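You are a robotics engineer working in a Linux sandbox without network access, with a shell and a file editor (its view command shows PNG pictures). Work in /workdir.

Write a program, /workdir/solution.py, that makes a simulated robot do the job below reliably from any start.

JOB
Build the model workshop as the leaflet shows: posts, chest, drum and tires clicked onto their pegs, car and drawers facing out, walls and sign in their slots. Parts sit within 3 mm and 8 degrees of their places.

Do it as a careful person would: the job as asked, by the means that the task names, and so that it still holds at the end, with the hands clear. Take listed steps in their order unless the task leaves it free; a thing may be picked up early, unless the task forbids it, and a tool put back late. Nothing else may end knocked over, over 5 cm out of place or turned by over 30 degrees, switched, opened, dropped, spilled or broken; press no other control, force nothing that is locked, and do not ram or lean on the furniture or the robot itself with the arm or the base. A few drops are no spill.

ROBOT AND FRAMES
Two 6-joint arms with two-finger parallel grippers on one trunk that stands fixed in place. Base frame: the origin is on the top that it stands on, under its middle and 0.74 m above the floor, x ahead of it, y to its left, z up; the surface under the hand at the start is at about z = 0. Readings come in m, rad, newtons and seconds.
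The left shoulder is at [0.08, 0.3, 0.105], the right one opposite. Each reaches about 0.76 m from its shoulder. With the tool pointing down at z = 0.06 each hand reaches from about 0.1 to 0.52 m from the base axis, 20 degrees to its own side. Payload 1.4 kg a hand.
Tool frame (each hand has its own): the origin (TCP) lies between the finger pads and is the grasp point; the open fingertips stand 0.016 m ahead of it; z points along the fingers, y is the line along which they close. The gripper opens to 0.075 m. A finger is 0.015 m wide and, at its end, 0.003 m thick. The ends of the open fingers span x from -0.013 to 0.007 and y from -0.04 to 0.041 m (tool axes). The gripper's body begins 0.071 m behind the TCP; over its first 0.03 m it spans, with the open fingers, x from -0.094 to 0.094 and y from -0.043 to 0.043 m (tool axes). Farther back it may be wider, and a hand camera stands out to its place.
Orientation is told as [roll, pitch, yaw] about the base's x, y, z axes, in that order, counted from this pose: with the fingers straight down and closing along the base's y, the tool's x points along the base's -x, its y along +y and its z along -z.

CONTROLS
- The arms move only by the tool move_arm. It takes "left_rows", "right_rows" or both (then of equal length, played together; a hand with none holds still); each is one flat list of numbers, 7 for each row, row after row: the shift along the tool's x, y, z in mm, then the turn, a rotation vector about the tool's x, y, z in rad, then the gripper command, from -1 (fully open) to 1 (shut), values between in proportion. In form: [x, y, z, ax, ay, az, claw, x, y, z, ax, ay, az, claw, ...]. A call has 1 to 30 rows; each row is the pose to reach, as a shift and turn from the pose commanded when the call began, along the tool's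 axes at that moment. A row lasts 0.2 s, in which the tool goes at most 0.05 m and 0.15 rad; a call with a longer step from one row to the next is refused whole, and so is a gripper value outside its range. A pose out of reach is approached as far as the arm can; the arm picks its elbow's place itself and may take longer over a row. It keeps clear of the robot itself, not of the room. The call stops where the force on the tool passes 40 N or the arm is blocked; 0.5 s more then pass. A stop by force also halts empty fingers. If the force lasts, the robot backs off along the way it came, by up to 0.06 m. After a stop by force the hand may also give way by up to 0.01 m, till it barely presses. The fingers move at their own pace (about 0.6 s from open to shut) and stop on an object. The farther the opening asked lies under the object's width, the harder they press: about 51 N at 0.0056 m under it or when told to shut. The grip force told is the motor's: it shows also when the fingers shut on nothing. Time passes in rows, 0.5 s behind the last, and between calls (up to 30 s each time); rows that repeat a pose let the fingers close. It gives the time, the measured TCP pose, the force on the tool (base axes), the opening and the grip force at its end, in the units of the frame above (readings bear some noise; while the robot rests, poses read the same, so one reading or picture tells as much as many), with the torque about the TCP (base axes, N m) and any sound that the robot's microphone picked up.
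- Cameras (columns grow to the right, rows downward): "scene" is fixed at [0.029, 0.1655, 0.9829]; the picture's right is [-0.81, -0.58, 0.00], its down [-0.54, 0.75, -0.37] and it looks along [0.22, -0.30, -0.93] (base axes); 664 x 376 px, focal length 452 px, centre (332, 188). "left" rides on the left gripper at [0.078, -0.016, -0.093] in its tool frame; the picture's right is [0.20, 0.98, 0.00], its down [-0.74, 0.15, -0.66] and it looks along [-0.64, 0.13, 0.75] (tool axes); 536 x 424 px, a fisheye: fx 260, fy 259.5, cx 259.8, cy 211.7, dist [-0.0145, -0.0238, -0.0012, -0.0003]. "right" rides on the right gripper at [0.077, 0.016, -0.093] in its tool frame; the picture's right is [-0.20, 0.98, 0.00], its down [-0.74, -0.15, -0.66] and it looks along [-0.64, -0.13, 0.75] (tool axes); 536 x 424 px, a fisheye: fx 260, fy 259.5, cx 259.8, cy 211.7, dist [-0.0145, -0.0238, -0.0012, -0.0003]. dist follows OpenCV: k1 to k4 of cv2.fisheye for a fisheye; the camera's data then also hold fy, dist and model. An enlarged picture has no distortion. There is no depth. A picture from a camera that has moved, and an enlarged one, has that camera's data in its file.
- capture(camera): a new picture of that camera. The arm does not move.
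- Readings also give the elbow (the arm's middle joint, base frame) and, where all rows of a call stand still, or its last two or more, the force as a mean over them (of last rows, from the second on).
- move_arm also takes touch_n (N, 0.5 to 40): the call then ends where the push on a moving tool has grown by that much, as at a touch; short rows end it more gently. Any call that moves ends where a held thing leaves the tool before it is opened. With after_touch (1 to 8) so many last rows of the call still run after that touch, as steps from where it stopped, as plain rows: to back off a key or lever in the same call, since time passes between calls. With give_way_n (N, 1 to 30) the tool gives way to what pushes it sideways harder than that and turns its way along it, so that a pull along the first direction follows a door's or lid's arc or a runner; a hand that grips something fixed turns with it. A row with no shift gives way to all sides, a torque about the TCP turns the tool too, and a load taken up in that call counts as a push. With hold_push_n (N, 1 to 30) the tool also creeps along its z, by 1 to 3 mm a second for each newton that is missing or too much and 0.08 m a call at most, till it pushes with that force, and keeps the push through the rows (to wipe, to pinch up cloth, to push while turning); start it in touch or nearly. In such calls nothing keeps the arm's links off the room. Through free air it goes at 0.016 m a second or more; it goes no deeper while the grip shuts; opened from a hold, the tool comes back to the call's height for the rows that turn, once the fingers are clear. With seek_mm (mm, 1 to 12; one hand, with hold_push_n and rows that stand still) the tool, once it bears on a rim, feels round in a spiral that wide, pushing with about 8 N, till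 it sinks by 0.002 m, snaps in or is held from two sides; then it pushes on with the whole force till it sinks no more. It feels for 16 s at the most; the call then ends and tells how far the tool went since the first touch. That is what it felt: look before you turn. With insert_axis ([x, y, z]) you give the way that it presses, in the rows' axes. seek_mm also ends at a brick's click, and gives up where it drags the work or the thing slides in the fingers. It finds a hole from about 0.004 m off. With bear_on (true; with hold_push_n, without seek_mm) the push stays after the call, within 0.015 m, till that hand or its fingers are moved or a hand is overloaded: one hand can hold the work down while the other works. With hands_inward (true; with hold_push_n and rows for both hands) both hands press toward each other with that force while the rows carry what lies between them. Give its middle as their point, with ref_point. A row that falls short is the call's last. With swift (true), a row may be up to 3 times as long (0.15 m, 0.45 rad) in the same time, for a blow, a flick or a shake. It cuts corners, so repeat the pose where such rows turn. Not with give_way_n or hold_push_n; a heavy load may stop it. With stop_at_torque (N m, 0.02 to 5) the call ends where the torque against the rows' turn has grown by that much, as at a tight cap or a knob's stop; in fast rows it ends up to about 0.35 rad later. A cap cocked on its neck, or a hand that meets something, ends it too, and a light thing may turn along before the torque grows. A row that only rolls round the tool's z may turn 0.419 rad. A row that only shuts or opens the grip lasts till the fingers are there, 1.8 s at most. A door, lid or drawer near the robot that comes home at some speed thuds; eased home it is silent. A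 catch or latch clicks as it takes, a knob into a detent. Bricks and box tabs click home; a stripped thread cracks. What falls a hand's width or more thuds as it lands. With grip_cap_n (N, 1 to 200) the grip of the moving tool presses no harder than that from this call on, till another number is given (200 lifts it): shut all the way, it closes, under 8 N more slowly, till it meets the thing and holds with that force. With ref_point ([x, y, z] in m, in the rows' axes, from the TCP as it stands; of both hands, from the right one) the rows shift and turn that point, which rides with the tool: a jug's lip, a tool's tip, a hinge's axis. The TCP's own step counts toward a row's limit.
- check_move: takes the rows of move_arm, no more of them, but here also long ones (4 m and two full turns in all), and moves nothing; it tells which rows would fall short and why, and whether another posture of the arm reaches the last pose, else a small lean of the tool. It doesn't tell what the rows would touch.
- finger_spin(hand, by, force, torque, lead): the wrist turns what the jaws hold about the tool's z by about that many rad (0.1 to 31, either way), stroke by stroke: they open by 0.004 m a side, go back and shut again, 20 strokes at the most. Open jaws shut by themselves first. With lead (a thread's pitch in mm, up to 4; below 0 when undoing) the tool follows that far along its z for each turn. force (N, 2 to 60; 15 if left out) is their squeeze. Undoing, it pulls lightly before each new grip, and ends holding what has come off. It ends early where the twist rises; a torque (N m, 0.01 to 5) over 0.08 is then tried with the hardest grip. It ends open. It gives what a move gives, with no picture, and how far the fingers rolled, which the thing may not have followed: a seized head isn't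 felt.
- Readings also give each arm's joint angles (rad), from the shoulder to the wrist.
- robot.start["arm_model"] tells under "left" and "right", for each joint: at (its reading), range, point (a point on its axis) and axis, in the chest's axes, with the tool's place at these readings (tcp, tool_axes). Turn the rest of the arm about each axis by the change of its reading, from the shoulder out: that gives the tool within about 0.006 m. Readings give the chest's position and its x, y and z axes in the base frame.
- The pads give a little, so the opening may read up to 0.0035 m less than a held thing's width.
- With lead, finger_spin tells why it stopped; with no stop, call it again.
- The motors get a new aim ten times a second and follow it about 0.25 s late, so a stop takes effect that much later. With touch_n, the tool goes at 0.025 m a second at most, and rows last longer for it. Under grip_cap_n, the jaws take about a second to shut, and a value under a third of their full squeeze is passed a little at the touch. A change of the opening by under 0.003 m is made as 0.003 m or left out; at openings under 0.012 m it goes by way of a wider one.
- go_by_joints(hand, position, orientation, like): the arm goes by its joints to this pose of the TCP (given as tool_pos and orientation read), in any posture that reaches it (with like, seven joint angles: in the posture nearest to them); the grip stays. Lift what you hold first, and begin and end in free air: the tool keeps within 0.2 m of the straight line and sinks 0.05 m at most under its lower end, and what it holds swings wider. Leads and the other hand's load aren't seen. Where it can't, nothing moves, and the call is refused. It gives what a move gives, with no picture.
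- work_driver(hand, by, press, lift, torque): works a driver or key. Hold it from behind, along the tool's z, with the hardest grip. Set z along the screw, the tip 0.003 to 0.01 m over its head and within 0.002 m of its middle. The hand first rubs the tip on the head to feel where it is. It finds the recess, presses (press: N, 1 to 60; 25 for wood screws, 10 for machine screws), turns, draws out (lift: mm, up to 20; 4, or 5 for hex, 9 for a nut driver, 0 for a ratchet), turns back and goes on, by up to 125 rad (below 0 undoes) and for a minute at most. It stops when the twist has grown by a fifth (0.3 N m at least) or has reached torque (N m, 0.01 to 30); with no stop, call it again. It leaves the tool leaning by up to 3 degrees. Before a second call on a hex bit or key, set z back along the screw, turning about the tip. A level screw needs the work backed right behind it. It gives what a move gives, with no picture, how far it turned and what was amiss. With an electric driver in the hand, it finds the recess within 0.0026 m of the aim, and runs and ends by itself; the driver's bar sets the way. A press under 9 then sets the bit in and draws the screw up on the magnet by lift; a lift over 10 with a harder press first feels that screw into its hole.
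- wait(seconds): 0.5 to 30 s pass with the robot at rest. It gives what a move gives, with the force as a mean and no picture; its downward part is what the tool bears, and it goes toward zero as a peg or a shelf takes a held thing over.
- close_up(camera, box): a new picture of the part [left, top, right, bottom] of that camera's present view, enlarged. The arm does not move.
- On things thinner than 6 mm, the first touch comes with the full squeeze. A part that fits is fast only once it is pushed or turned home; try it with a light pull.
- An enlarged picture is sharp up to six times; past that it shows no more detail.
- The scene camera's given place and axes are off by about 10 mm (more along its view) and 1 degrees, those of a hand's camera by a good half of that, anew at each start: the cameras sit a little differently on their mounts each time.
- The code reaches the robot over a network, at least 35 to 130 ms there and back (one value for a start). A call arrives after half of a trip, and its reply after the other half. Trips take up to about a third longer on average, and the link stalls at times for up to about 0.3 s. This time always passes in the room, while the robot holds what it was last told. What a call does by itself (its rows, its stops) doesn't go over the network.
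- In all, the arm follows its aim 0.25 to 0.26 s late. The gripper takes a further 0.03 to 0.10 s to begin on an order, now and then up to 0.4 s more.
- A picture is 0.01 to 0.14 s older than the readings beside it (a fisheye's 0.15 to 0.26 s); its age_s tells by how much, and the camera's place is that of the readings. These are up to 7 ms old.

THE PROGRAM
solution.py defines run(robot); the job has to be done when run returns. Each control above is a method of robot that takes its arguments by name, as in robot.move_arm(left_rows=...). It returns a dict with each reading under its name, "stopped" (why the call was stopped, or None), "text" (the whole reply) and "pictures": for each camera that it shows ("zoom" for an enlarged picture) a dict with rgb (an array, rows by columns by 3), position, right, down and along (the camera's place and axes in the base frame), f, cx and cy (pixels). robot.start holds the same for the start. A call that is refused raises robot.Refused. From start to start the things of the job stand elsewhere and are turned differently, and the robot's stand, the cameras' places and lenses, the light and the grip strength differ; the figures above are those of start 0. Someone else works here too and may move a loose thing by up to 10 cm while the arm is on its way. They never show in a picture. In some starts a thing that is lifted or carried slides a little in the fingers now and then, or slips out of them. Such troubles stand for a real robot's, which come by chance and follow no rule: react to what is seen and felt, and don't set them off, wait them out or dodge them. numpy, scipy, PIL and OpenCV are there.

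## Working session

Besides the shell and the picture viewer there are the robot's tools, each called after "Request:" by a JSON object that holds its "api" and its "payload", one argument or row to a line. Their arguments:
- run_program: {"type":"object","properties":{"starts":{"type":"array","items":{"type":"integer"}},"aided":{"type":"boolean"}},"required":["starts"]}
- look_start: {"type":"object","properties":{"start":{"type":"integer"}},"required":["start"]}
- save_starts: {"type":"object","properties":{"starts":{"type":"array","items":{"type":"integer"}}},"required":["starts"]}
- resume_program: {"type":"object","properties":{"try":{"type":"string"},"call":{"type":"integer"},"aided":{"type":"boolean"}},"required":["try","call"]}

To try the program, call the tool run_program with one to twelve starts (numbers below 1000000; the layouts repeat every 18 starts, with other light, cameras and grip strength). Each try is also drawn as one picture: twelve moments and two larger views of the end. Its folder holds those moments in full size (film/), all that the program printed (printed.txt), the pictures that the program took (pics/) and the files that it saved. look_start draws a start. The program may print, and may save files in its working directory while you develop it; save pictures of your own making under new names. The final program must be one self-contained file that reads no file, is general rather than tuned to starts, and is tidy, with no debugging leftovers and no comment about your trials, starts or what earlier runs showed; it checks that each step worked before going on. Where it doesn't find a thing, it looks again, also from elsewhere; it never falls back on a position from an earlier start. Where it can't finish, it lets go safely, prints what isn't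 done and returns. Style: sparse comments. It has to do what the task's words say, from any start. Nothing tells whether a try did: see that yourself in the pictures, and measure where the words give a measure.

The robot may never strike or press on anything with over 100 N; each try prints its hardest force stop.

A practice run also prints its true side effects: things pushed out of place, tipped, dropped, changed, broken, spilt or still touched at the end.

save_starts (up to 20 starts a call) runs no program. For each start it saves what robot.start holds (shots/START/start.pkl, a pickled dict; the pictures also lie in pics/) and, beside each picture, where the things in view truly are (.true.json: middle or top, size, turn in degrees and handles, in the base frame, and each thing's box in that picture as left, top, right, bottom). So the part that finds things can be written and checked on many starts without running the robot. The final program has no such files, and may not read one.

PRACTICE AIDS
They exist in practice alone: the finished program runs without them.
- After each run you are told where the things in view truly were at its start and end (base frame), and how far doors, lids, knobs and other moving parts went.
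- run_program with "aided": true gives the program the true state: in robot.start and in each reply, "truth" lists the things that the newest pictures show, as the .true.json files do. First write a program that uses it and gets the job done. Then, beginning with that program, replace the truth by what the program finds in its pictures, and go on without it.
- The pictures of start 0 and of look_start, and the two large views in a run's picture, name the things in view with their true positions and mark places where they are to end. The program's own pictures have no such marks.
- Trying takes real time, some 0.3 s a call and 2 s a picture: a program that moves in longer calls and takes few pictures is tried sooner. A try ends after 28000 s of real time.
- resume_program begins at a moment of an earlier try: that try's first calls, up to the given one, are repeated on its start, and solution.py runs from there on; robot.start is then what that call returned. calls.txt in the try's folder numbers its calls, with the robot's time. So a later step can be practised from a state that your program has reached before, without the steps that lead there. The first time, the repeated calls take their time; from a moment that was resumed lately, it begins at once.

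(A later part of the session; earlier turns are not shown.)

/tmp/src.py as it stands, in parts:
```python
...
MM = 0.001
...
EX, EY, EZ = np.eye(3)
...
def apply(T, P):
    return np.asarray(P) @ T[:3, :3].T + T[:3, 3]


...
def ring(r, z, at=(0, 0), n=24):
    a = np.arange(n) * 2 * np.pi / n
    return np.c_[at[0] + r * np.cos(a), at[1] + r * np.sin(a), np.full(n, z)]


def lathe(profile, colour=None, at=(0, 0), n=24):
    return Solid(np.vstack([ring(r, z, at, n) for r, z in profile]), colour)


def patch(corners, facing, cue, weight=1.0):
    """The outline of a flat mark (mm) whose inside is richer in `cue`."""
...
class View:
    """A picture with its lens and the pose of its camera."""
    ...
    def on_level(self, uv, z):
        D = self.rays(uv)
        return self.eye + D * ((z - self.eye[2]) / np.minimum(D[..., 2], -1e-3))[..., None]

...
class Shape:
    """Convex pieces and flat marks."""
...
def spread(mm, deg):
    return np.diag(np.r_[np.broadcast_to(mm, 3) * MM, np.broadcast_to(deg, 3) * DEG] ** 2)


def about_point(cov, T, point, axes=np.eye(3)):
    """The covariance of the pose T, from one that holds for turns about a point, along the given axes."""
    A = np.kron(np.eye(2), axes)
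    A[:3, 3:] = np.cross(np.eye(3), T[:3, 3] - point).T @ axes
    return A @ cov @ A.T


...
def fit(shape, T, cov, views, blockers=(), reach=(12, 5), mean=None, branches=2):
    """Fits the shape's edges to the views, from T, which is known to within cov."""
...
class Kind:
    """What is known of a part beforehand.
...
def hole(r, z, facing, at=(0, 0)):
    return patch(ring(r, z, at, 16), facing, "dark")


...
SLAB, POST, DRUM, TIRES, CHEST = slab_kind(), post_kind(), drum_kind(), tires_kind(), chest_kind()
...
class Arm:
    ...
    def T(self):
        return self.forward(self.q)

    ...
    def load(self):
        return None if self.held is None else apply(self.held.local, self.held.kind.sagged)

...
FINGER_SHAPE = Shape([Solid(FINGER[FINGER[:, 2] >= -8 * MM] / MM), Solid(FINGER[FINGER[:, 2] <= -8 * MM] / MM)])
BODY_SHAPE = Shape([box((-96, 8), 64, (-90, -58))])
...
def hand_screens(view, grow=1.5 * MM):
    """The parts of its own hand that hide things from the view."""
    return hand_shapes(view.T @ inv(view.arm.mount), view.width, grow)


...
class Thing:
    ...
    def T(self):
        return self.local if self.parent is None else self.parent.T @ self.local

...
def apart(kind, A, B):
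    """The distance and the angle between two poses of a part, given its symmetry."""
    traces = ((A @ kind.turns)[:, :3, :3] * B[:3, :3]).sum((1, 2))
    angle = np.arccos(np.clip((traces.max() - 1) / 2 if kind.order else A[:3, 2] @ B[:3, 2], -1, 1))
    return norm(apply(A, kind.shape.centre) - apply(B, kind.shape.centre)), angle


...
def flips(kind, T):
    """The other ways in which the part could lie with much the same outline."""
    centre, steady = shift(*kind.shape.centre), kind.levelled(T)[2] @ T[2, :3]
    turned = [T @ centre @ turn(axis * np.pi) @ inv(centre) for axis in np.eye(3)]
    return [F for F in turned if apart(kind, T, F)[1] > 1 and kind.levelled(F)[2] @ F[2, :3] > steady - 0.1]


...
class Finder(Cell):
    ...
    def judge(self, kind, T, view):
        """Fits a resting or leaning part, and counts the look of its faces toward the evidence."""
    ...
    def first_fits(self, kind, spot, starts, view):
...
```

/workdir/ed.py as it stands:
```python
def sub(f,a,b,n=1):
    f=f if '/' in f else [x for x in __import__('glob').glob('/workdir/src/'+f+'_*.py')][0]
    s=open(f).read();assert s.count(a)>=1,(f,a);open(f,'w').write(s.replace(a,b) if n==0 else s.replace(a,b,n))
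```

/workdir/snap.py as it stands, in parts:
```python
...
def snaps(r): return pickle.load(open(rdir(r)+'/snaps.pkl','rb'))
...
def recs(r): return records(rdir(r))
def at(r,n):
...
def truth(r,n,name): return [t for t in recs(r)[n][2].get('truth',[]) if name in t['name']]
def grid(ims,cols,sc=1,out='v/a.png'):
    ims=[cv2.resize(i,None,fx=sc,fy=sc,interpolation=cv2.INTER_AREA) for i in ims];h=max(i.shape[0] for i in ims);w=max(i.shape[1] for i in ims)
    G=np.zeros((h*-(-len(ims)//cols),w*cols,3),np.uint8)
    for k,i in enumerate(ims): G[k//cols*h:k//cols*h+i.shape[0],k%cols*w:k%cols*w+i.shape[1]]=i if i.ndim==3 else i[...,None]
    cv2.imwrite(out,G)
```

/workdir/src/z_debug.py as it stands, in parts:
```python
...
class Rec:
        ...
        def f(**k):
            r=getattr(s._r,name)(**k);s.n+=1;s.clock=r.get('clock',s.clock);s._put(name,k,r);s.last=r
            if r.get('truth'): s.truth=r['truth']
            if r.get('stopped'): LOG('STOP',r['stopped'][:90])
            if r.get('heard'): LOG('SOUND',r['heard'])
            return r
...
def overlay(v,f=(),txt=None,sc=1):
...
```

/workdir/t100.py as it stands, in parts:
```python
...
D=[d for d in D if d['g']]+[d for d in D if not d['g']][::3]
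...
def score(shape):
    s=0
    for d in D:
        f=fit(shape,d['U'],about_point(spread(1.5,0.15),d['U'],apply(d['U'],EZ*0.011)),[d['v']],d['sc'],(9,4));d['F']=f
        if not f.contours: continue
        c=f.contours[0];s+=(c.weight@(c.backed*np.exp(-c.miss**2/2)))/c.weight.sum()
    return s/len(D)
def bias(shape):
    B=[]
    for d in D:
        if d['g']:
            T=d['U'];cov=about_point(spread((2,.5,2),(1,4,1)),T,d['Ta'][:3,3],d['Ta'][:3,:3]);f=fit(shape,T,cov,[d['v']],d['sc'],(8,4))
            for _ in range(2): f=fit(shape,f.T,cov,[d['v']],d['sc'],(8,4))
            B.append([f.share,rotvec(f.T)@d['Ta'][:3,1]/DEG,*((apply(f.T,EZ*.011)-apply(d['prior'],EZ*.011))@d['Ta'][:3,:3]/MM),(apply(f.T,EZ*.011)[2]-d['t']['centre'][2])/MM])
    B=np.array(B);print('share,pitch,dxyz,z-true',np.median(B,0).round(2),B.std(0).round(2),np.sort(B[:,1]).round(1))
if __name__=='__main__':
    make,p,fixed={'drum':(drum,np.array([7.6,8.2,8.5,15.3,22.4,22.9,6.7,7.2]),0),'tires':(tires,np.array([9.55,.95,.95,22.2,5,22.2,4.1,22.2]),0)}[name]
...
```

```bash
cd /workdir && sed -n 300,545p src/i_find.py
```

```text
        return arm.view(middle + np.vstack([np.eye(3), -np.eye(3)]) * size)

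    def visit(self, target, distance, cost, arm=None, owner=None):
        """Brings a camera to the cheapest free view of the target, and returns its arm.

        cost takes the directions from the target."""
        arm = arm or self.arms[int(target[1] < 0.08)]
        for arm in (arm, self.other(arm)):
            self.park(self.other(arm))
            if not arm.held and arm.gaps(arm.q[None], OPEN)[0] > 0.012:
                arm.opening = OPEN
            Q = arm.vantages(target, distance, lambda E, Q: cost(unit(E[:, :3, 3] - target)) + 0.05 * arm.effort(Q),
                             3, 0.018, owner)
            if arm.reach_any(Q):
                return arm
        return None

    def survey(self, places, slant=0.0):
        """Wide views of these places from above, each aslant from another side."""
        views, first = [], self.rng.uniform(0, 2 * np.pi)
        for k, xy in enumerate(places):
            way = about(2, first + 0.4 * np.pi * k) @ unit(EZ + 1.25 * slant * EX)
            arm = self.visit(np.r_[xy, 0.04], (0.24, 0.31), lambda d: -3 * d @ way)
            if arm:
                views.append(arm.view())
        return views

    def sight_slab(self, arm):
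        """Adds the slab, as seen from where the arm is, to the calibration."""
        known = self.calibration.slab
        view = arm.view(None if known is None else apply(known, SLAB.shape.points))
        found = Fit(None)
        if known is not None:
            doubt = self.calibration.doubt(arm, arm.q[None])[0] + spread(3, 0.5)
            found = fit(SLAB.shape, known, doubt, [view], hand_screens(view, 5 * MM), (30, 15, 5, 3))
        if found.share < 0.7:
            view = view if known is None else arm.view()
            found = self.seek_slab(view)
        if found.share < 0.7 or found.count < 100:
            return False
        self.calibration.add_slab(view, found)
        return True

    def calibrate(self, arm, count):
        """Looks at the slab from the poses that tell most about the arm."""
        self.park(self.other(arm))
        cal, seen = self.calibration, 0

        def overhead(E, Q):
            return self.rng.random(len(Q)) * attempt * 0.1 + norm(E[:, :2, 3] - middle[:2])

        def telling(E, Q):
            low, stale = unit(E[:, :3, 3] - cal.slab[:3, 3])[:, 2] < 0.6, arm.effort(Q) < 0.3
            return 0.8 * arm.effort(Q) + 20 * low - np.linalg.slogdet(cal.doubt(arm, Q))[1] + 20 * stale
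        for attempt in range(count + 8):
            if cal.slab is None:
                middle = np.array([0.3, 0.02, 0]) + min(attempt, 2) * self.rng.uniform(-0.04, 0.04, 3) * [1, 1, 0]
                Q = arm.vantages(middle, (0.25, 0.32), overhead)
            else:
                Q = arm.vantages(cal.slab[:3, 3], (0.17, 0.33), telling)
            if len(Q):
                arm.travel(Q[0])
                seen += self.sight_slab(arm)
            if seen == count:
                return
        if seen < 3:
            raise Trouble("the slab was not found")

    def sight_fingers(self, arm):
        """Ties the camera to the fingertips, seen against the slab."""
        arm.opening = OPEN
        self.park(self.other(arm))
        middle, over = apply(self.slab.T, [0 * EZ, 0.045 * EZ])
        for q in arm.vantages(middle, (0.15, 0.19), lambda E, Q: norm(arm.forward(Q)[:, :3, 3] - over), 3, 0.012):
            arm.travel(q)
            view = arm.view(apply(arm.T, [[0, -0.06, -0.02], [0, 0.06, -0.02], [0, 0, 0.03]]))
            view.T = arm.mount
            found = fit(finger_marks(view.width), np.eye(4), spread(3, 0.6), [view], (), (30, 15, 6, 3))
            SHOW(view, found, "fingers", dd(delta(np.eye(4), found.T)))
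            if found.share > 0.7:
                return self.calibration.add_fingers(arm, inv(found.T) @ arm.mount)

    def fit_slab(self, view):
        T = self.slab.T
        mean = pose(about(2, heading(T[:, 0])), (*T[:2, 3], SLAB_TOP))
        starts = [mean @ shift(x, 0, 0) for x in np.linspace(-STRIPE, STRIPE, 7) * MM]  # the stripes look alike
        found = self.refit(SLAB, T, spread((3, 3, 2), (0.5, 0.5, 1.5)), view, self.slab, 6, mean, starts)
        SHOW(view, found, "slab", dd(delta(T, found.T)))
        return found

    def check_slab(self, arm, near=None):
        """Renews the slab's pose from where the arm is, if it can; it looks closely at the place `near`."""
        whole = apply(self.slab.T, SLAB.shape.points)
        close = [] if near is None else [near + np.vstack([np.eye(3), -np.eye(3)]) * 0.075]
        fits = []
        for points in close + [whole, None]:
            fits.append(self.fit_slab(arm.view(points)))
            if fits[-1].count > 90 and fits[-1].share > (0.5 if points is None else 0.65):
                self.slab.put(fits[-1].T)
                return True
        found = max(fits, key=lambda f: f.evidence)
        if found.evidence > 10 and norm(found.T[:3, 3] - self.slab.T[:3, 3]) < 3 * MM:
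            self.slab.put(found.T)
            return True
        return False

    def watch_slab(self, arm, place):
        """Before the hand goes down near the slab, makes sure that it is not plainly somewhere else."""
        if self.slab.blocks()[0].gap(place) < 0.1 and self.fit_slab(arm.view()).evidence < -70:
            self.lose(self.slab)

    def find_slab(self):
        for slant in (0, 0.2, 0.3, 0.4):
            for view in self.survey([self.slab.T[:2, 3] + self.rng.normal(size=2) * 0.15 * slant], slant):
                found = self.fit_slab(view)
                if found.share < 0.7:
                    found = max(found, self.seek_slab(view), key=lambda f: f.evidence)
                if found.share > 0.55 and found.count > 100:
                    self.slab.astray = False
                    return self.slab.put(found.T)
        raise Trouble("the slab was not found")

    def seek_slab(self, view):
        """Looks for the slab all over the view; what stands on it goes with it."""
        fits = []
        for T in slab_guesses(view):
            riders = [(t.kind.shape, T @ t.local, 2 * MM) for t in self.things if t.parent and t.parent is self.slab]
            screens = hand_screens(view, 5 * MM) + riders
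            fits.append(fit(SLAB.shape, T, spread((12, 12, 10), 3), [view], screens, (30, 20, 10, 5, 3)))
        return max(fits, key=lambda f: f.share * (f.count > 100))

    def first_fits(self, kind, spot, starts, view):
        starts = list(starts) + (guesses(kind, view, spot, self.level(spot, kind)) if kind.colour else [])
        if kind is TIRES:
            starts.append(kind.resting(UPRIGHT, spot, self.level(spot)))
        fits = [self.judge(kind, T, view) for T in starts]
        if kind not in (TIRES, *PLATES):
            fits = [f for f in fits if colour_share(kind, f.T, view, self.screens(view, None)) > 0.15]
        return fits if any(f.share > 0.35 for f in fits) else []

    def identify(self, kind, spot, starts=(), looks=1):
        """How a part near the spot lies, from as many views as it takes to tell; None if it is not there."""
        size, distance = kind.shape.radius + 0.012, (0.2, 0.28) if kind in PLATES else (0.14, 0.22)
        arm, seen, fits = None, [], []

        def first_cost(d):
            novel = cdist(d, seen).min(1) if seen else 0
            if kind in PLATES:
                return 3 * np.abs(d[:, 2] - 0.75) - sum(np.abs(d @ T[:3, 1]) for T in starts[:1]) - novel
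            return 2 * np.abs(d[:, 2] - (0.85 if kind is CHEST else 1)) - novel
        while not fits:
            arm = len(seen) < looks and self.visit(spot, distance if kind in PLATES else (0.18, 0.25), first_cost, arm)
            if not arm:
                return None
            view = self.zoom(arm, spot, size)
            seen.append(unit(view.eye - spot))
            fits = self.first_fits(kind, spot, starts, view)
            SHOW(view, Fit(None), "none " + kind.name, spot) if not fits else None
        fits += [self.judge(kind, T, view) for T in flips(kind, max(fits, key=lambda f: f.evidence).T)]
        SHOW(view, max(fits, key=lambda f: f.evidence), "first " + kind.name, sorted(round(f.evidence) for f in fits)[-4:])
        expected = [] if kind in PLATES else starts[:1]
        rivals = [[f.evidence + 15 * any(apart(kind, f.T, T)[1] < 0.3 for T in expected), f.T] for f in fits]
        for _ in range(4):
            rivals.sort(key=lambda r: -r[0])
            lead, T = rivals[0]
            rivals = rivals[:1] + [r for r in rivals if r[0] > lead - 40 and apart(kind, r[1], T)[1] > 0.5]
            if len(rivals) == 1 and lead > 25 or lead < -20:
                break
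            middle = apply(T, kind.shape.centre)
            telling = T[:3, 1 if kind in PLATES or kind is CHEST and T[2, 2] > 0.5 else 2]

            def cost(d):
                return 4 * np.maximum(0.6 - d[:, 2], 0) - cdist(d, seen).min(1) - 0.5 * np.abs(d @ telling)
            arm = self.visit(middle, distance, cost, arm)
            if arm is None:
                break
            view = self.zoom(arm, middle, size)
            seen.append(unit(view.eye - middle))
            for rival in rivals[::-1]:
                found = self.judge(kind, rival[1], view)
                rival[:] = rival[0] + found.evidence, found.T if found.share > 0.45 else rival[1]
            SHOW(view, found, "more " + kind.name, [round(r[0]) for r in rivals])
        lead, T = max(rivals, key=lambda r: r[0])
        LOG("identified", kind.name, round(lead), apply(T, kind.shape.centre), T[2, :3], T[:3, 0])
        return T if lead > 25 else None

    def find_rack(self, views):
        """Adds the rack, with the furniture that stands by it, if the views show its walls."""
        def fits(view):
            W = rack_guess(view)
            walls = [(kind, W @ slot) for kind, slot in zip(RACKED[:3], RACK_SLOTS)]
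            return [fit(kind.shape, T, spread((5, 3, 2), (1, 0.5, 1.5)), [view],
                        hand_screens(view) + [(k.shape, F, MM) for k, F in walls if F is not T] + [(RACK_SHAPE, W, 0)],
                        (10, 6, 3)) for kind, T in walls]
        found = max(map(fits, views), key=lambda walls: sum(f.evidence for f in walls), default=[])
        LOG("rack", [(round(f.share, 2), round(f.count), f.T[:3, 3]) for f in found])
        if sum(f.evidence for f in found) < 40:
            return False
        places = [f.T @ inv(slot) for f, slot in zip(found, RACK_SLOTS)]
        middle, way = np.median([T[:3, 3] for T in places], 0), np.median([T[:3, 0] for T in places], 0)
        self.rack = pose(about(2, heading(way)), middle * [1, 1, 0])
        self.fixed = furniture(self.rack)
        return True

    def leads(self, thing, views, tried):
        """The spots at which the views suggest looking for a part, each with the poses that it may have there."""
        kind = thing.kind
        if kind not in PLATES:
            spots = patches(kind, views, lambda v: hand_screens(v) + self.known(), STANDS + self.fixed)
            LOG("spots", kind.name, np.round(spots, 3).tolist())
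            return [(p, []) for p in spots if sum(norm(p - other) < 0.015 for other in tried) < 2][:4]
        alike = [(t.kind.shape, t.T, 2 * MM) for t in self.things if t.kind in (DECK, CAR, *WALLS) and not t.astray]
        last, reach = self.rack[:3, 3] if thing.local is None else thing.middle, 0.16 + 0.1 * len(tried)
        starts = plate_guesses(kind, views, lambda v: hand_screens(v, 4 * MM) + alike, self.level, last, reach)
        groups = [starts]
        if kind is SIGN:
            groups = [[self.grounded(kind, T @ pose(R)) for R in (UPRIGHT, ON_FACE)] for T in sign_guesses(views)]
            groups += [starts + [self.grounded(kind, T) for T in starts]]
        return [(apply(starts[0], kind.shape.centre), starts) for starts in groups if starts]

    def look_around(self, thing, slant):
        if thing.local is None or slant > (0.2 if thing.kind in PLATES else 0):
            return self.survey(SURVEY, slant)
        if thing.kind in PLATES:
            return self.survey([thing.middle[:2]] * 5, 0.8 - slant)
        return self.survey([thing.middle[:2]])

    def find(self, thing, views=()):
        """Looks where the part should be, around there, then all over the table. If it is gone, it is struck off."""
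        kind, T, tried = thing.kind, None, []
        if thing.local is not None and (views or kind not in WALLS):
            T = self.identify(kind, thing.middle, [thing.T])
        for slant in (0, 0.1, 0.3, 0.5):
            if T is not None:
                break
            if slant or not views:
                views = self.look_around(thing, slant)
            for k, (spot, starts) in enumerate(self.leads(thing, views, tried)):
                if T is None:
                    T = self.identify(kind, spot, starts, 1 if k else 2)
                    tried.append(spot)
        if T is None:
            print(f"a {kind.name} was not found")
            return self.things.remove(thing)
        thing.put(T)
        thing.astray = False
```

```bash
cd /workdir && cat > t103.py <<'E'
import sys;sys.argv=['','drum']
from t100 import *
def mk(k=1.0,w_outer=1.0,w_inner=1.0,w_bead=0.7,r=7.6):
    solids=[lathe([(r*k,0),(r*k,22.3*k)],"orange"),lathe([(8.1*k,21.8*k),(8.5*k,22.3*k),(8.1*k,23.2*k)],"orange")]
    marks=hole(3.05,0,-EZ)
    if w_outer: marks+=patch(ring(7.5*k,23.2*k,n=16),EZ,"dark",w_outer)
    if w_inner: marks+=patch(ring(6.9*k,23.2*k,n=24),EZ,"light",w_inner)
    for z in (8.5,15.7):
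        marks+=[(a,b,-EZ,out,"dark",w_bead) for a,b,out,*_ in patch(ring((r+.1)*k,z*k,n=24),EZ,"")]
    return Shape(solids,marks,0)
print('old');bias(DRUM.shape)
for kw in (dict(),dict(w_outer=0),dict(w_outer=0,w_inner=0),dict(w_outer=0,w_inner=0,k=1.01),dict(w_outer=0,w_inner=0,k=0.99),dict(w_outer=0,w_inner=0,w_bead=0.4),dict(w_outer=0.3,w_inner=0.3)):
    print(kw);bias(mk(**kw))
E
./py t103.py
```

```text
old
share,pitch,dxyz,z-true [ 0.81  4.03 -0.61 -0.06  0.33 -0.68] [0.07 2.43 1.29 0.37 2.31 1.57] [-0.9 -0.8 -0.7 -0.2 -0.2 -0.1  0.2  0.3  2.8  3.5  3.7  4.   4.3  4.4  4.4  4.6  4.6  4.8  4.8  5.1  5.4  6.   6. ]
{}
share,pitch,dxyz,z-true [ 0.6   0.15  0.39  0.05 -2.04  1.17] [0.05 0.77 1.58 0.39 2.69 0.65] [-1.4 -1.4 -1.  -0.7 -0.5 -0.4 -0.3 -0.2 -0.2 -0.1 -0.   0.2  0.4  0.4  0.4  0.5  0.5  0.7  0.8  0.8  1.1  1.3  1.5]
{'w_outer': 0}
share,pitch,dxyz,z-true [ 0.7   0.42  0.37  0.03 -1.72  1.05] [0.04 0.78 1.53 0.35 2.72 0.63] [-1.5 -0.7 -0.5 -0.4 -0.4 -0.1 -0.1 -0.1 -0.   0.3  0.4  0.4  0.4  0.6  0.7  0.9  0.9  1.1  1.2  1.2  1.3  1.6  1.6]
{'w_outer': 0, 'w_inner': 0}
share,pitch,dxyz,z-true [ 0.88  0.47  0.34  0.03 -1.7   0.89] [0.04 0.77 1.54 0.35 2.74 0.63] [-1.4 -0.7 -0.4 -0.4 -0.3 -0.1 -0.1 -0.1 -0.   0.4  0.5  0.5  0.5  0.6  0.7  0.9  0.9  1.1  1.2  1.3  1.3  1.6  1.6]
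{'w_outer': 0, 'w_inner': 0, 'k': 1.01}
share,pitch,dxyz,z-true [ 0.89  0.44  0.47 -0.02 -0.63 -0.26] [0.06 0.79 1.55 0.32 2.48 1.28] [-1.4 -0.8 -0.7 -0.4 -0.4 -0.4 -0.1 -0.1 -0.   0.   0.4  0.4  0.5  0.5  0.6  0.7  0.9  0.9  1.3  1.3  1.3  1.6  1.7]
{'w_outer': 0, 'w_inner': 0, 'k': 0.99}
share,pitch,dxyz,z-true [ 0.86  0.46  0.99  0.18 -0.3   2.14] [0.06 0.78 1.42 0.45 2.74 1.28] [-1.4 -0.7 -0.4 -0.4 -0.1 -0.1 -0.1 -0.   0.4  0.5  0.5  0.5  0.6  0.7  0.9  0.9  1.1  1.2  1.2  1.3  1.3  1.6  1.7]
{'w_outer': 0, 'w_inner': 0, 'w_bead': 0.4}
share,pitch,dxyz,z-true [0.88 0.48 0.23 0.04 0.8  0.9 ] [0.06 0.77 1.43 0.37 2.75 1.29] [-1.4 -0.7 -0.4 -0.4 -0.1 -0.1 -0.1 -0.1  0.4  0.4  0.4  0.5  0.6  0.7  0.8  0.9  1.   1.2  1.2  1.3  1.3  1.6  1.7]
{'w_outer': 0.3, 'w_inner': 0.3}
share,pitch,dxyz,z-true [ 0.75  0.45  0.36  0.04 -1.67  0.95] [0.04 0.77 1.53 0.35 2.73 0.63] [-1.4 -0.7 -0.5 -0.4 -0.3 -0.2 -0.1 -0.1 -0.1  0.4  0.4  0.4  0.5  0.6  0.7  0.8  0.9  1.1  1.2  1.3  1.3  1.6  1.6]
```

```bash
cd /workdir && cat > e8.py <<'E'
from ed import sub
sub('d','''    solids = [lathe([(7.8, 0), (7.8, 21.6)], "orange"), lathe([(8.2, 21.6), (8.2, 22.8)], "orange")]
    solids += [lathe([(7.7, z - 0.6), (8.2, z), (7.7, z + 0.6)], "any") for z in (8, 15.3)]
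''','''    solids = [lathe([(7.65, 0), (7.65, 22.5)], "orange"), lathe([(8.15, 22), (8.55, 22.5), (8.15, 23.4)], "orange")]
    beads = [(a, b, -EZ, out, "dark", 0.7) for z in (8.55, 15.8) for a, b, out, *_ in patch(ring(7.75, z), EZ, None)]
''')
sub('d','''    return Kind("drum", Shape(solids, hole(3.05, 0, -EZ)), [(8, 8, (0, 23))], pinches,''','''    return Kind("drum", Shape(solids, beads + hole(3.05, 0, -EZ), 0), [(8, 8, (0, 23))], pinches,''')
E
python3 e8.py; grep -n "def ring" -A6 src/a_geom.py; grep -n "def patch" -A12 src/a_geom.py; cat dev.py; cat py; grep -h "identified drum" runs/02[78]_start*/log.txt | cut -c1-120 | head -40
```

```text
153:def ring(r, z, at=(0, 0), n=24):
154-    a = np.arange(n) * 2 * np.pi / n
155-    return np.c_[at[0] + r * np.cos(a), at[1] + r * np.sin(a), np.full(n, z)]
156-
157-
158-def lathe(profile, colour=None, at=(0, 0), n=24):
159-    return Solid(np.vstack([ring(r, z, at, n) for r, z in profile]), colour)
162:def patch(corners, facing, cue, weight=1.0):
163-    """The outline of a flat mark (mm) whose inside is richer in `cue`."""
164-    P = np.asarray(corners, float) * MM
165-    out = []
166-    for a, b in zip(P, np.roll(P, -1, 0)):
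167-        away = unit(np.cross(b - a, facing))
168-        away *= np.sign(away @ (a - P.mean(0)))
169-        out.append((a, b, away, np.asarray(facing, float), cue, weight))
170-    return out
171-
172-
173-def lacking(marks):
174-    """The same marks, with their inside poorer in the cue."""
import glob,pickle,time,sys
_src=''.join(open(f).read() for f in sorted(glob.glob('/workdir/src/[a-y]_*.py')))
open('/tmp/src.py','w').write(_src);exec(compile(_src,'/tmp/src.py','exec'))
np.set_printoptions(precision=3,suppress=True,linewidth=170,legacy='1.25')
from mont import mont
def load(d,img=True):
    L={p['name']:p for p in pickle.load(open(d+'/log.pkl','rb'))}
    if img:
        for n,p in L.items(): p['rgb']=cv2.imread(f'{d}/{n}.png')[:,:,::-1].copy()
    return L
def campose(p):
    U,_,V=np.linalg.svd(np.array([p['right'],p['down'],p['along']]).T);return pose(U@V,p['position'])
def overlay(v,f,txt=None,sc=1):
    im=(np.clip(v.rgb,0,1)[:,:,::-1]*255).astype(np.uint8).copy()
    if sc!=1: im=cv2.resize(im,None,fx=sc,fy=sc,interpolation=cv2.INTER_CUBIC)
    for ff in (f if isinstance(f,list) else [f]):
      for c in ff.contours:
        if c.view is v:
            for u,b in zip(v.project(apply(ff.T,c.local)),c.backed):
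                cv2.circle(im,(int(u[0]*sc),int(u[1]*sc)),1,(0,255,0) if b>0.5 else (255,0,255),-1)
    if txt: cv2.putText(im,txt,(3,20),0,0.7,(255,255,0),2)
    return im
def dd(d): return np.r_[d[:3]*1000,d[3:]/DEG].round(2)
FINGERBOX=Shape([Solid([(x,s*y,z) for x,y,z in [(8,37,17),(-14,37,17),(8,42,17),(-14,42,17),(8,37,-75),(8,62,-75),(-95,37,-75),(-95,62,-75)]]) for s in(-1,1)]+[box((-95,10),65,(-160,-68))])
def toolpose(st,h):
    r=st[h+'_orientation'];return pose(rot(EZ*r[2])@rot(EY*r[1])@rot(EX*r[0])@np.diag([-1.,1,-1]),st[h+'_tool_pos'])
#!/bin/bash
cd /workdir; export OMP_NUM_THREADS=1 OPENBLAS_NUM_THREADS=1 PYTHONPATH=/workdir:$PYTHONPATH; exec python3 "$@"
[81 187s] identified drum 198 [ 0.385 -0.253  0.013] [-0.991 -0.021 -0.132] [-0.055  0.122 -0.991]
[78 176s] identified drum 87 [ 0.478 -0.01   0.013] [-1.     0.002 -0.009] [ 0.004  0.008 -1.   ]
[85 216s] identified drum 183 [ 0.348 -0.364  0.014] [-1.    -0.005 -0.008] [-0.008  0.005 -1.   ]
[81 186s] identified drum 209 [ 0.434 -0.084  0.012] [-1.    -0.002 -0.017] [ 0.001 -0.017 -1.   ]
[84 194s] identified drum 162 [0.502 0.048 0.014] [-1.    -0.004 -0.015] [ 0.014  0.007 -1.   ]
[80 186s] identified drum 135 [ 0.267 -0.231  0.014] [-1.    -0.006 -0.011] [-0.005 -0.012 -1.   ]
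[92 209s] identified drum 209 [ 0.458 -0.279  0.014] [-0.999  0.044 -0.006] [ 0.041  0.018 -0.999]
[102 248s] identified drum 174 [ 0.23  -0.262  0.014] [-1.     0.012 -0.016] [-0.004  0.019 -1.   ]
[81 194s] identified drum 185 [ 0.468 -0.286  0.012] [-1.    -0.001 -0.005] [-0.001  0.005 -1.   ]
[80 185s] identified drum 200 [0.236 0.017 0.011] [-1.     0.002  0.001] [ 0.002 -0.001 -1.   ]
[86 215s] identified drum 114 [0.467 0.133 0.013] [-1.    -0.004  0.011] [ 0.012 -0.001 -1.   ]
[80 182s] identified drum 105 [ 0.23  -0.217  0.013] [-0.998 -0.052 -0.021] [-0.025 -0.05  -0.998]
[79 176s] identified drum 90 [ 0.461 -0.258  0.014] [-1.    -0.     0.013] [ 0.011 -0.007 -1.   ]
[416 720s] identified drum 173 [ 0.374 -0.209  0.013] [-1.    -0.001 -0.018] [-0.017  0.007 -1.   ]
[83 191s] identified drum 139 [ 0.342 -0.343  0.01 ] [-0.996 -0.025 -0.086] [ 0.073 -0.052 -0.996]
[80 191s] identified drum 180 [ 0.258 -0.133  0.014] [-1.    -0.    -0.017] [-0.017 -0.003 -1.   ]
[75 178s] identified drum 159 [ 0.434 -0.18   0.012] [-1.    -0.003 -0.012] [ 0.009 -0.009 -1.   ]
[77 171s] identified drum 211 [ 0.505 -0.012  0.014] [-1.     0.    -0.007] [-0.005 -0.005 -1.   ]
[471 776s] identified drum 67 [0.167 0.011 0.01 ] [0.    0.008 1.   ] [-0.969 -0.249  0.   ]
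[85 205s] identified drum 189 [0.48  0.026 0.014] [-1.    -0.001 -0.007] [-0.006 -0.004 -1.   ]
[90 207s] identified drum 368 [ 0.385 -0.254  0.014] [-0.991 -0.002 -0.133] [-0.037  0.128 -0.991]
[442 767s] identified drum 202 [ 0.325 -0.207  0.012] [-1.     0.001 -0.009] [ 0.001  0.009 -1.   ]
[72 162s] identified drum 82 [ 0.479 -0.007  0.011] [-1.    -0.001 -0.003] [-0.     0.003 -1.   ]
[78 176s] identified drum 145 [ 0.346 -0.361  0.015] [-1.     0.001 -0.005] [-0.002  0.005 -1.   ]
[84 198s] identified drum 175 [ 0.434 -0.082  0.013] [-1.     0.005 -0.011] [-0.005 -0.011 -1.   ]
[85 193s] identified drum 81 [0.509 0.049 0.011] [-1.     0.     0.007] [-0.007 -0.002 -1.   ]
[243 495s] identified drum 50 [0.165 0.013 0.01 ] [-0.016 -0.001  1.   ] [ 1.    -0.015 -0.016]
[84 191s] identified drum 221 [ 0.265 -0.236  0.014] [-1.     0.002 -0.017] [-0.014 -0.009 -1.   ]
```

```bash
cd /workdir && cat > t104.py <<'E'
from snap import *
old=Shape([lathe([(7.8, 0), (7.8, 21.6)], "orange"), lathe([(8.2, 21.6), (8.2, 22.8)], "orange")]+[lathe([(7.7, z - 0.6), (8.2, z), (7.7, z + 0.6)], "any") for z in (8, 15.3)], hole(3.05, 0, -EZ))
new=DRUM.shape
ims=[]
for d in sorted(glob.glob('runs/02[78]_start*')):
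    r=str(int(d[5:8]))+'_'+d.split('start')[1]
    for l in open(d+'/log.txt'):
        if 'first drum' in l:
            n=int(l[1:].split()[0]);t=truth(r,n,'oil drum')
            if not t: continue
            job,v=at(r,n);c=np.array(t[0]['centre']);row=[]
            spot=v.on_level(v.size/2,0.014)
            for sh in (old,new):
                DRUM.shape=sh
                fits=job.first_fits(DRUM,spot,[],v)
                if not fits: row.append(None);continue
                fits+=[job.judge(DRUM,T,v) for T in flips(DRUM,max(fits,key=lambda f:f.evidence).T)]
                b=max(fits,key=lambda f:f.evidence);o=max([f.evidence for f in fits if apart(DRUM,f.T,b.T)[1]>0.5],default=-99)
                row.append((round(b.evidence),round(o),round(b.share,2),b.T[:3,2].round(2),((apply(b.T,sh.centre)-c)/MM).round(1)))
            ims.append(overlay(v,b,r))
            print(r,n,*row,flush=True)
    recs.cache_clear();snaps.cache_clear()
grid(ims[:12],4,0.7)
E
./py t104.py
```

```text
27_60 79 (100, 77, 0.79, array([ 0.27, -0.95, -0.13]), array([-1.1, -1.1,  3.9])) (66, 35, 0.74, array([ 0.24, -0.96, -0.14]), array([-1. , -1.5, -0.2]))
27_61 78 (83, 42, 0.74, array([-0.31, -0.95,  0.  ]), array([ 0.7, -0.2,  4.4])) (46, 21, 0.65, array([-0.3 , -0.95, -0.01]), array([ 0.9, -0. , -0.3]))
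27_62 83 (66, 37, 0.72, array([ 0.43, -0.9 , -0.02]), array([ 0.9, -3.5,  6.8])) (31, 22, 0.61, array([ 0.44, -0.9 , -0.01]), array([ 1.7, -3.1,  1.4]))
27_63 79 (105, 101, 0.88, array([0.05, 1.  , 0.  ]), array([-0.3,  0.9,  3.4])) (26, 20, 0.56, array([0.05, 1.  , 0.01]), array([-0.3,  1.2, -1.3]))
27_64 82 (57, 24, 0.67, array([-0.97, -0.25, -0.01]), array([ 0.1, -1.2,  4.6])) (28, 13, 0.59, array([-0.97, -0.25, -0.01]), array([ 0.5, -0.4,  0.5]))
27_65 80 (126, 44, 0.87, array([ 0.77,  0.64, -0.01]), array([ 1.2, -1.2,  4.1])) (37, 20, 0.58, array([ 0.76,  0.64, -0.01]), array([ 1.6, -1.9,  0.2]))
27_66 90 (68, 65, 0.68, array([-0.28,  0.96, -0.02]), array([-0.2,  0.1,  5.5])) (45, 26, 0.65, array([ 0.28, -0.96, -0.02]), array([0.3, 0.1, 0.2]))
27_67 100 (57, 28, 0.64, array([ 0.74, -0.67, -0.03]), array([-1.2, -1.5,  4.7])) (30, 21, 0.57, array([ 0.74, -0.67, -0.02]), array([-1.9, -2.2,  0.2]))
27_68 78 (81, 51, 0.69, array([ 0.05, -1.  ,  0.  ]), array([-1.4, -1.3,  4.1])) (44, 22, 0.61, array([ 0.05, -1.  , -0.  ]), array([-1.2, -1.4, -0.5]))
27_69 78 (97, 64, 0.85, array([ 0.06, -1.  ,  0.  ]), array([-0.6,  0.6,  4.4])) (49, 23, 0.69, array([ 0.06, -1.  , -0.01]), array([-1. ,  0.5, -0.6]))
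27_70 86 (105, 72, 0.79, array([0.96, 0.27, 0.01]), array([-0.7,  2.1,  3.7])) (29, 18, 0.55, array([ 0.96,  0.27, -0.01]), array([ 0.3,  1.5, -1.7]))
27_71 80 (84, 37, 0.68, array([ 1.  , -0.07, -0.01]), array([-1. , -1.7,  3.2])) (39, 22, 0.59, array([ 1.  , -0.07, -0.01]), array([-1.1, -1.1, -1.2]))
28_72 79 (94, 46, 0.82, array([ 0.86, -0.52,  0.01]), array([ 0.6, -2.7,  4.2])) (36, 22, 0.62, array([ 0.86, -0.52,  0.01]), array([ 1.6, -2. , -1.3]))
28_72 414 (68, 29, 0.73, array([ 0.9 , -0.43, -0.01]), array([0. , 0.2, 4.3])) (38, 21, 0.66, array([ 0.9 , -0.43, -0.02]), array([-0. ,  0.8,  0.3]))
28_73 81 (68, 38, 0.74, array([-0.63,  0.78, -0.  ]), array([-1.3, -0.5,  5.9])) (35, 18, 0.64, array([-0.63,  0.78,  0.02]), array([-1.2, -0.2,  1.2]))
28_74 78 (93, 39, 0.72, array([0.99, 0.13, 0.01]), array([-1.9, -1.2,  5.3])) (33, 19, 0.58, array([ 0.99,  0.13, -0.01]), array([-1.8, -1.5,  0. ]))
28_75 73 (92, 59, 0.83, array([-0.5 ,  0.86,  0.  ]), array([ 0.5, -1.4,  4.6])) (37, 21, 0.66, array([-0.5 ,  0.86,  0.  ]), array([ 1., -1.,  0.]))
28_76 75 (98, 93, 0.79, array([ 0.73,  0.68, -0.  ]), array([-0.7,  0.7,  4.2])) (28, 20, 0.55, array([ 0.73,  0.68, -0.01]), array([-0.4,  1.6, -0.7]))
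28_76 471 (51, -7, 0.74, array([-0.  ,  0.01,  1.  ]), array([-2.1, -0.4, -2. ])) (61, -36, 1.0, array([-0.,  0.,  1.]), array([-2.6, -0.6,  0.1]))
28_77 83 (75, 60, 0.76, array([0.9 , 0.44, 0.01]), array([0.7, 1.5, 3.5])) (32, 20, 0.61, array([0.9 , 0.44, 0.  ]), array([ 1. ,  2.2, -1.1]))
28_78 84 (70, 61, 0.76, array([-0.26,  0.95,  0.17]), array([-1.4,  0.3,  1.4])) (49, 43, 0.75, array([ 0.26, -0.96, -0.13]), array([-1.5,  0.5,  3.9]))
28_78 440 (111, 76, 0.9, array([ 0.04, -1.  , -0.  ]), array([ 0.1, -1.5,  4.6])) (38, 20, 0.63, array([ 0.04, -1.  , -0.01]), array([-0.4, -1.9, -1.2]))
28_79 72 (83, 44, 0.83, array([-0.3 , -0.95, -0.  ]), array([1.5, 3.1, 1.6])) (43, 20, 0.69, array([-0.3 , -0.95, -0.01]), array([ 2.2,  3.4, -0.6]))
28_80 76 (59, 47, 0.64, array([ 0.44, -0.9 , -0.04]), array([-0.5, -0.4,  2.6])) (47, 24, 0.67, array([ 0.43, -0.9 , -0.  ]), array([-1.2, -0.8,  1. ]))
28_81 82 (92, 62, 0.83, array([ 0.05,  1.  , -0.  ]), array([0.5, 0.3, 4.5])) (36, 21, 0.62, array([0.05, 1.  , 0.  ]), array([ 1.1,  0.3, -0. ]))
28_82 83 (46, 30, 0.62, array([-0.97, -0.24,  0.01]), array([ 2.1, -1. ,  4. ])) (40, 21, 0.66, array([-0.97, -0.25,  0.  ]), array([ 2.3, -0.6,  1.5]))
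28_82 243 (32, -21, 0.66, array([0.01, 0.  , 1.  ]), array([-1.3,  1. , -2.1])) (32, -39, 0.72, array([ 0., -0.,  1.]), array([-1.3,  0.5,  0.6]))
28_83 82 (102, 73, 0.81, array([ 0.76,  0.64, -0.  ]), array([ 0.2, -2. ,  4.8])) (41, 21, 0.62, array([0.76, 0.64, 0.  ]), array([ 0.1, -1.9,  0.3]))
```

View /workdir/v/a.png

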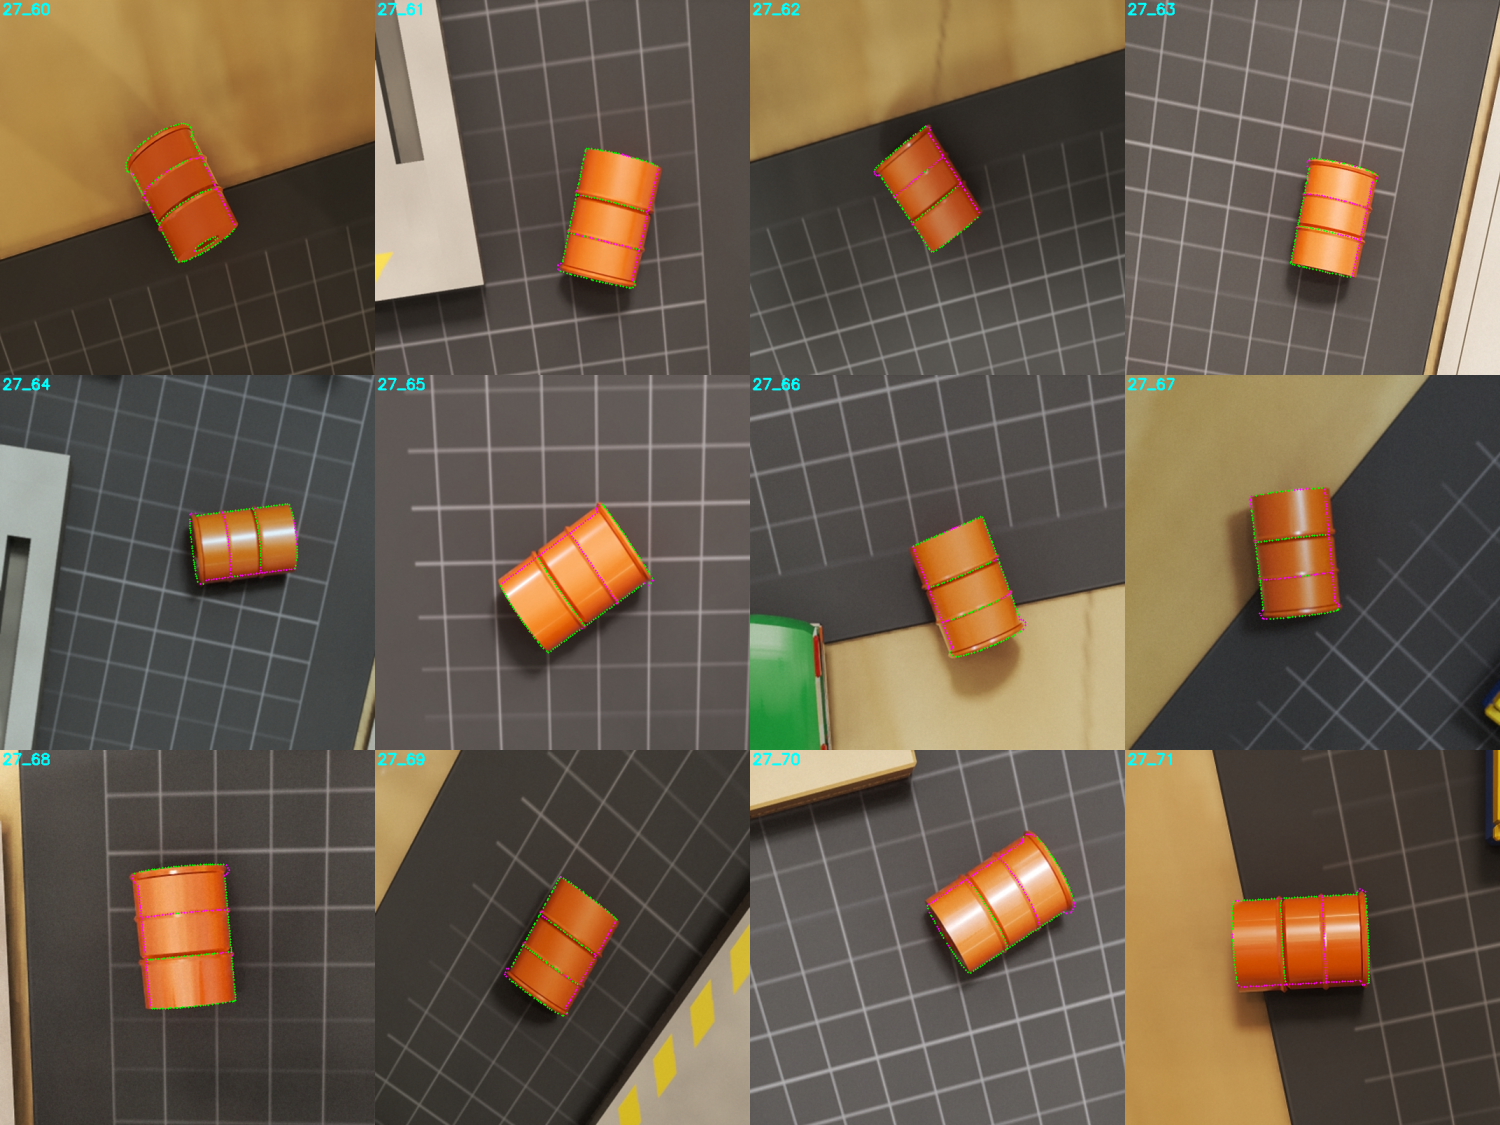

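```bash
cd /workdir && cat > t105.py <<'E'
from snap import *
out=[]
for d in sorted(glob.glob('runs/02[78]_start*')):
    r=str(int(d[5:8]))+'_'+d.split('start')[1]
    for l in open(d+'/log.txt'):
        if 'first drum' in l or 'more drum' in l:
            n=int(l[1:].split()[0]);t=truth(r,n,'oil drum')
            if not t or t[0]['tilt']<80: continue
            job,v=at(r,n)
            spot=v.on_level(v.size/2,0.012)
            fits=job.first_fits(DRUM,spot,[],v)
            if not fits: continue
            fits+=[job.judge(DRUM,T,v) for T in flips(DRUM,max(fits,key=lambda f:f.evidence).T)]
            b=max(fits,key=lambda f:f.evidence)
            v.rgb=np.uint8(v.rgb*255+.5);sc=hand_screens(v);Ta=v.arm.T;v.arm=None;v.cues={}
            out.append(dict(r=r,n=n,g=False,v=v.__dict__,T=b.T,Ta=Ta,sc=[(T,gr) for _,T,gr in sc],t=t[0]))
    recs.cache_clear();snaps.cache_clear()
pickle.dump(out,open('lying.pkl','wb'));print(len(out),out[0]['t'])
E
./py t105.py
cat > t106.py <<'E'
import sys;cue=sys.argv[1];sys.argv=['','drum']
from t100 import *
L=pickle.load(open('lying.pkl','rb'))[::2]
for d in L:
    v=View.__new__(View);v.__dict__.update(d['v']);v.rgb=v.rgb.astype(np.float32)/255;v.cues={};d['v']=v
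    d['sc']=[(s,T,g) for s,(T,g) in zip((FINGER_SHAPE,FINGER_SHAPE,BODY_SHAPE),d['sc'])]
def mk(r,c,rb,z1,z2,z3,h,dr):
    solids=[lathe([(r-c,0),(r,max(c,0.01)),(r,z3)],"orange"),lathe([(rb-.4,z3-.5),(rb,z3),(rb-.4,h)],"orange")]
    marks=hole(3.05,0,-EZ)
    for z in (z1,z2):
        marks+=[(a,b,-EZ,out,cue,0.7) for a,b,out,*_ in patch(ring(r+abs(dr),z,n=24),EZ,"")]
    return Shape(solids,marks,0)
def lying(shape):
    s=[]
    for d in L:
        f=fit(shape,d['T'],about_point(spread((2,2,4),(1,1,3)),d['T'],apply(d['T'],EZ*0.011)),[d['v']],d['sc'],(9,4));d['F']=f
        if not f.contours: continue
        c=f.contours[0];s.append([(c.weight@(c.backed*np.exp(-c.miss**2/2)))/c.weight.sum(),f.share,(apply(f.T,EZ*.0115)[2]-d['t']['centre'][2])/MM])
    return np.mean(s,0)
def total(p): sh=mk(*p);return score(sh)+lying(sh)[0]
if __name__=='__main__':
    p=np.array([8.0,0.3,8.45,8.5,15.8,22.5,23.3,0.1]);best=total(p)
    for step in (0.3,0.3,0.2,0.15,0.1):
        for i in range(1,len(p)):
            for s in (1,-1):
                q=p.copy();q[i]+=s*step;x=total(q)
                if x>best: best,p=x,q;break
        print(p.round(2),round(best,3),flush=True)
    print(lying(mk(*p)));bias(mk(*p))
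    from snap import grid
    score(mk(*p));grid([overlay(d['v'],d['F']) for d in D[:4]+L[:4]],4,0.7,f'v/drum{cue}.png')
E
(./py t106.py dark > /tmp/a.txt 2>&1 &  ./py t106.py any > /tmp/b.txt 2>&1; wait; cat /tmp/a.txt /tmp/b.txt)
```

```text
48 {'name': 'oil drum', 'centre': [0.386, -0.25, 0.01], 'size': [0.016, 0.016, 0.023], 'yaw': -75.0, 'tilt': 98, 'foot_top_z': [0.0, 0.019]}
[ 8.    0.    8.45  8.5  16.1  22.5  23.    0.1 ] 1.388
[ 8.    0.    8.45  8.5  15.8  22.5  23.    0.1 ] 1.406
[ 8.    0.    8.45  8.5  15.8  22.3  23.    0.1 ] 1.409
[ 8.    0.    8.45  8.5  15.95 22.45 23.    0.1 ] 1.41
[ 8.    0.    8.45  8.5  15.85 22.35 23.    0.1 ] 1.415
[0.687 0.761 2.453]
share,pitch,dxyz,z-true [ 0.9   0.26 -0.43 -0.07 -1.17  0.38] [0.04 0.74 1.53 0.3  2.73 0.63] [-1.5 -0.9 -0.6 -0.5 -0.5 -0.4 -0.3 -0.2 -0.2  0.2  0.2  0.3  0.3  0.4  0.5  0.6  0.7  0.9  1.   1.1  1.1  1.3  1.4]
[ 8.    0.    8.45  8.5  16.1  22.5  23.    0.1 ] 1.468
[ 8.    0.    8.45  8.5  16.1  22.5  23.    0.1 ] 1.468
[ 8.    0.    8.45  8.5  15.9  22.3  23.    0.1 ] 1.479
[ 8.    0.    8.45  8.5  15.9  22.3  23.    0.1 ] 1.479
[ 8.    0.    8.45  8.5  16.   22.4  23.    0.1 ] 1.483
[0.74  0.828 2.301]
share,pitch,dxyz,z-true [ 0.93  0.29 -0.41 -0.03 -1.23  0.36] [0.04 0.8  1.52 0.31 2.7  0.61] [-1.5 -1.3 -0.9 -0.9 -0.8 -0.2 -0.2 -0.1  0.   0.1  0.3  0.3  0.6  0.6  0.7  0.7  0.7  0.8  0.8  0.9  1.   1.4  1.4]
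```

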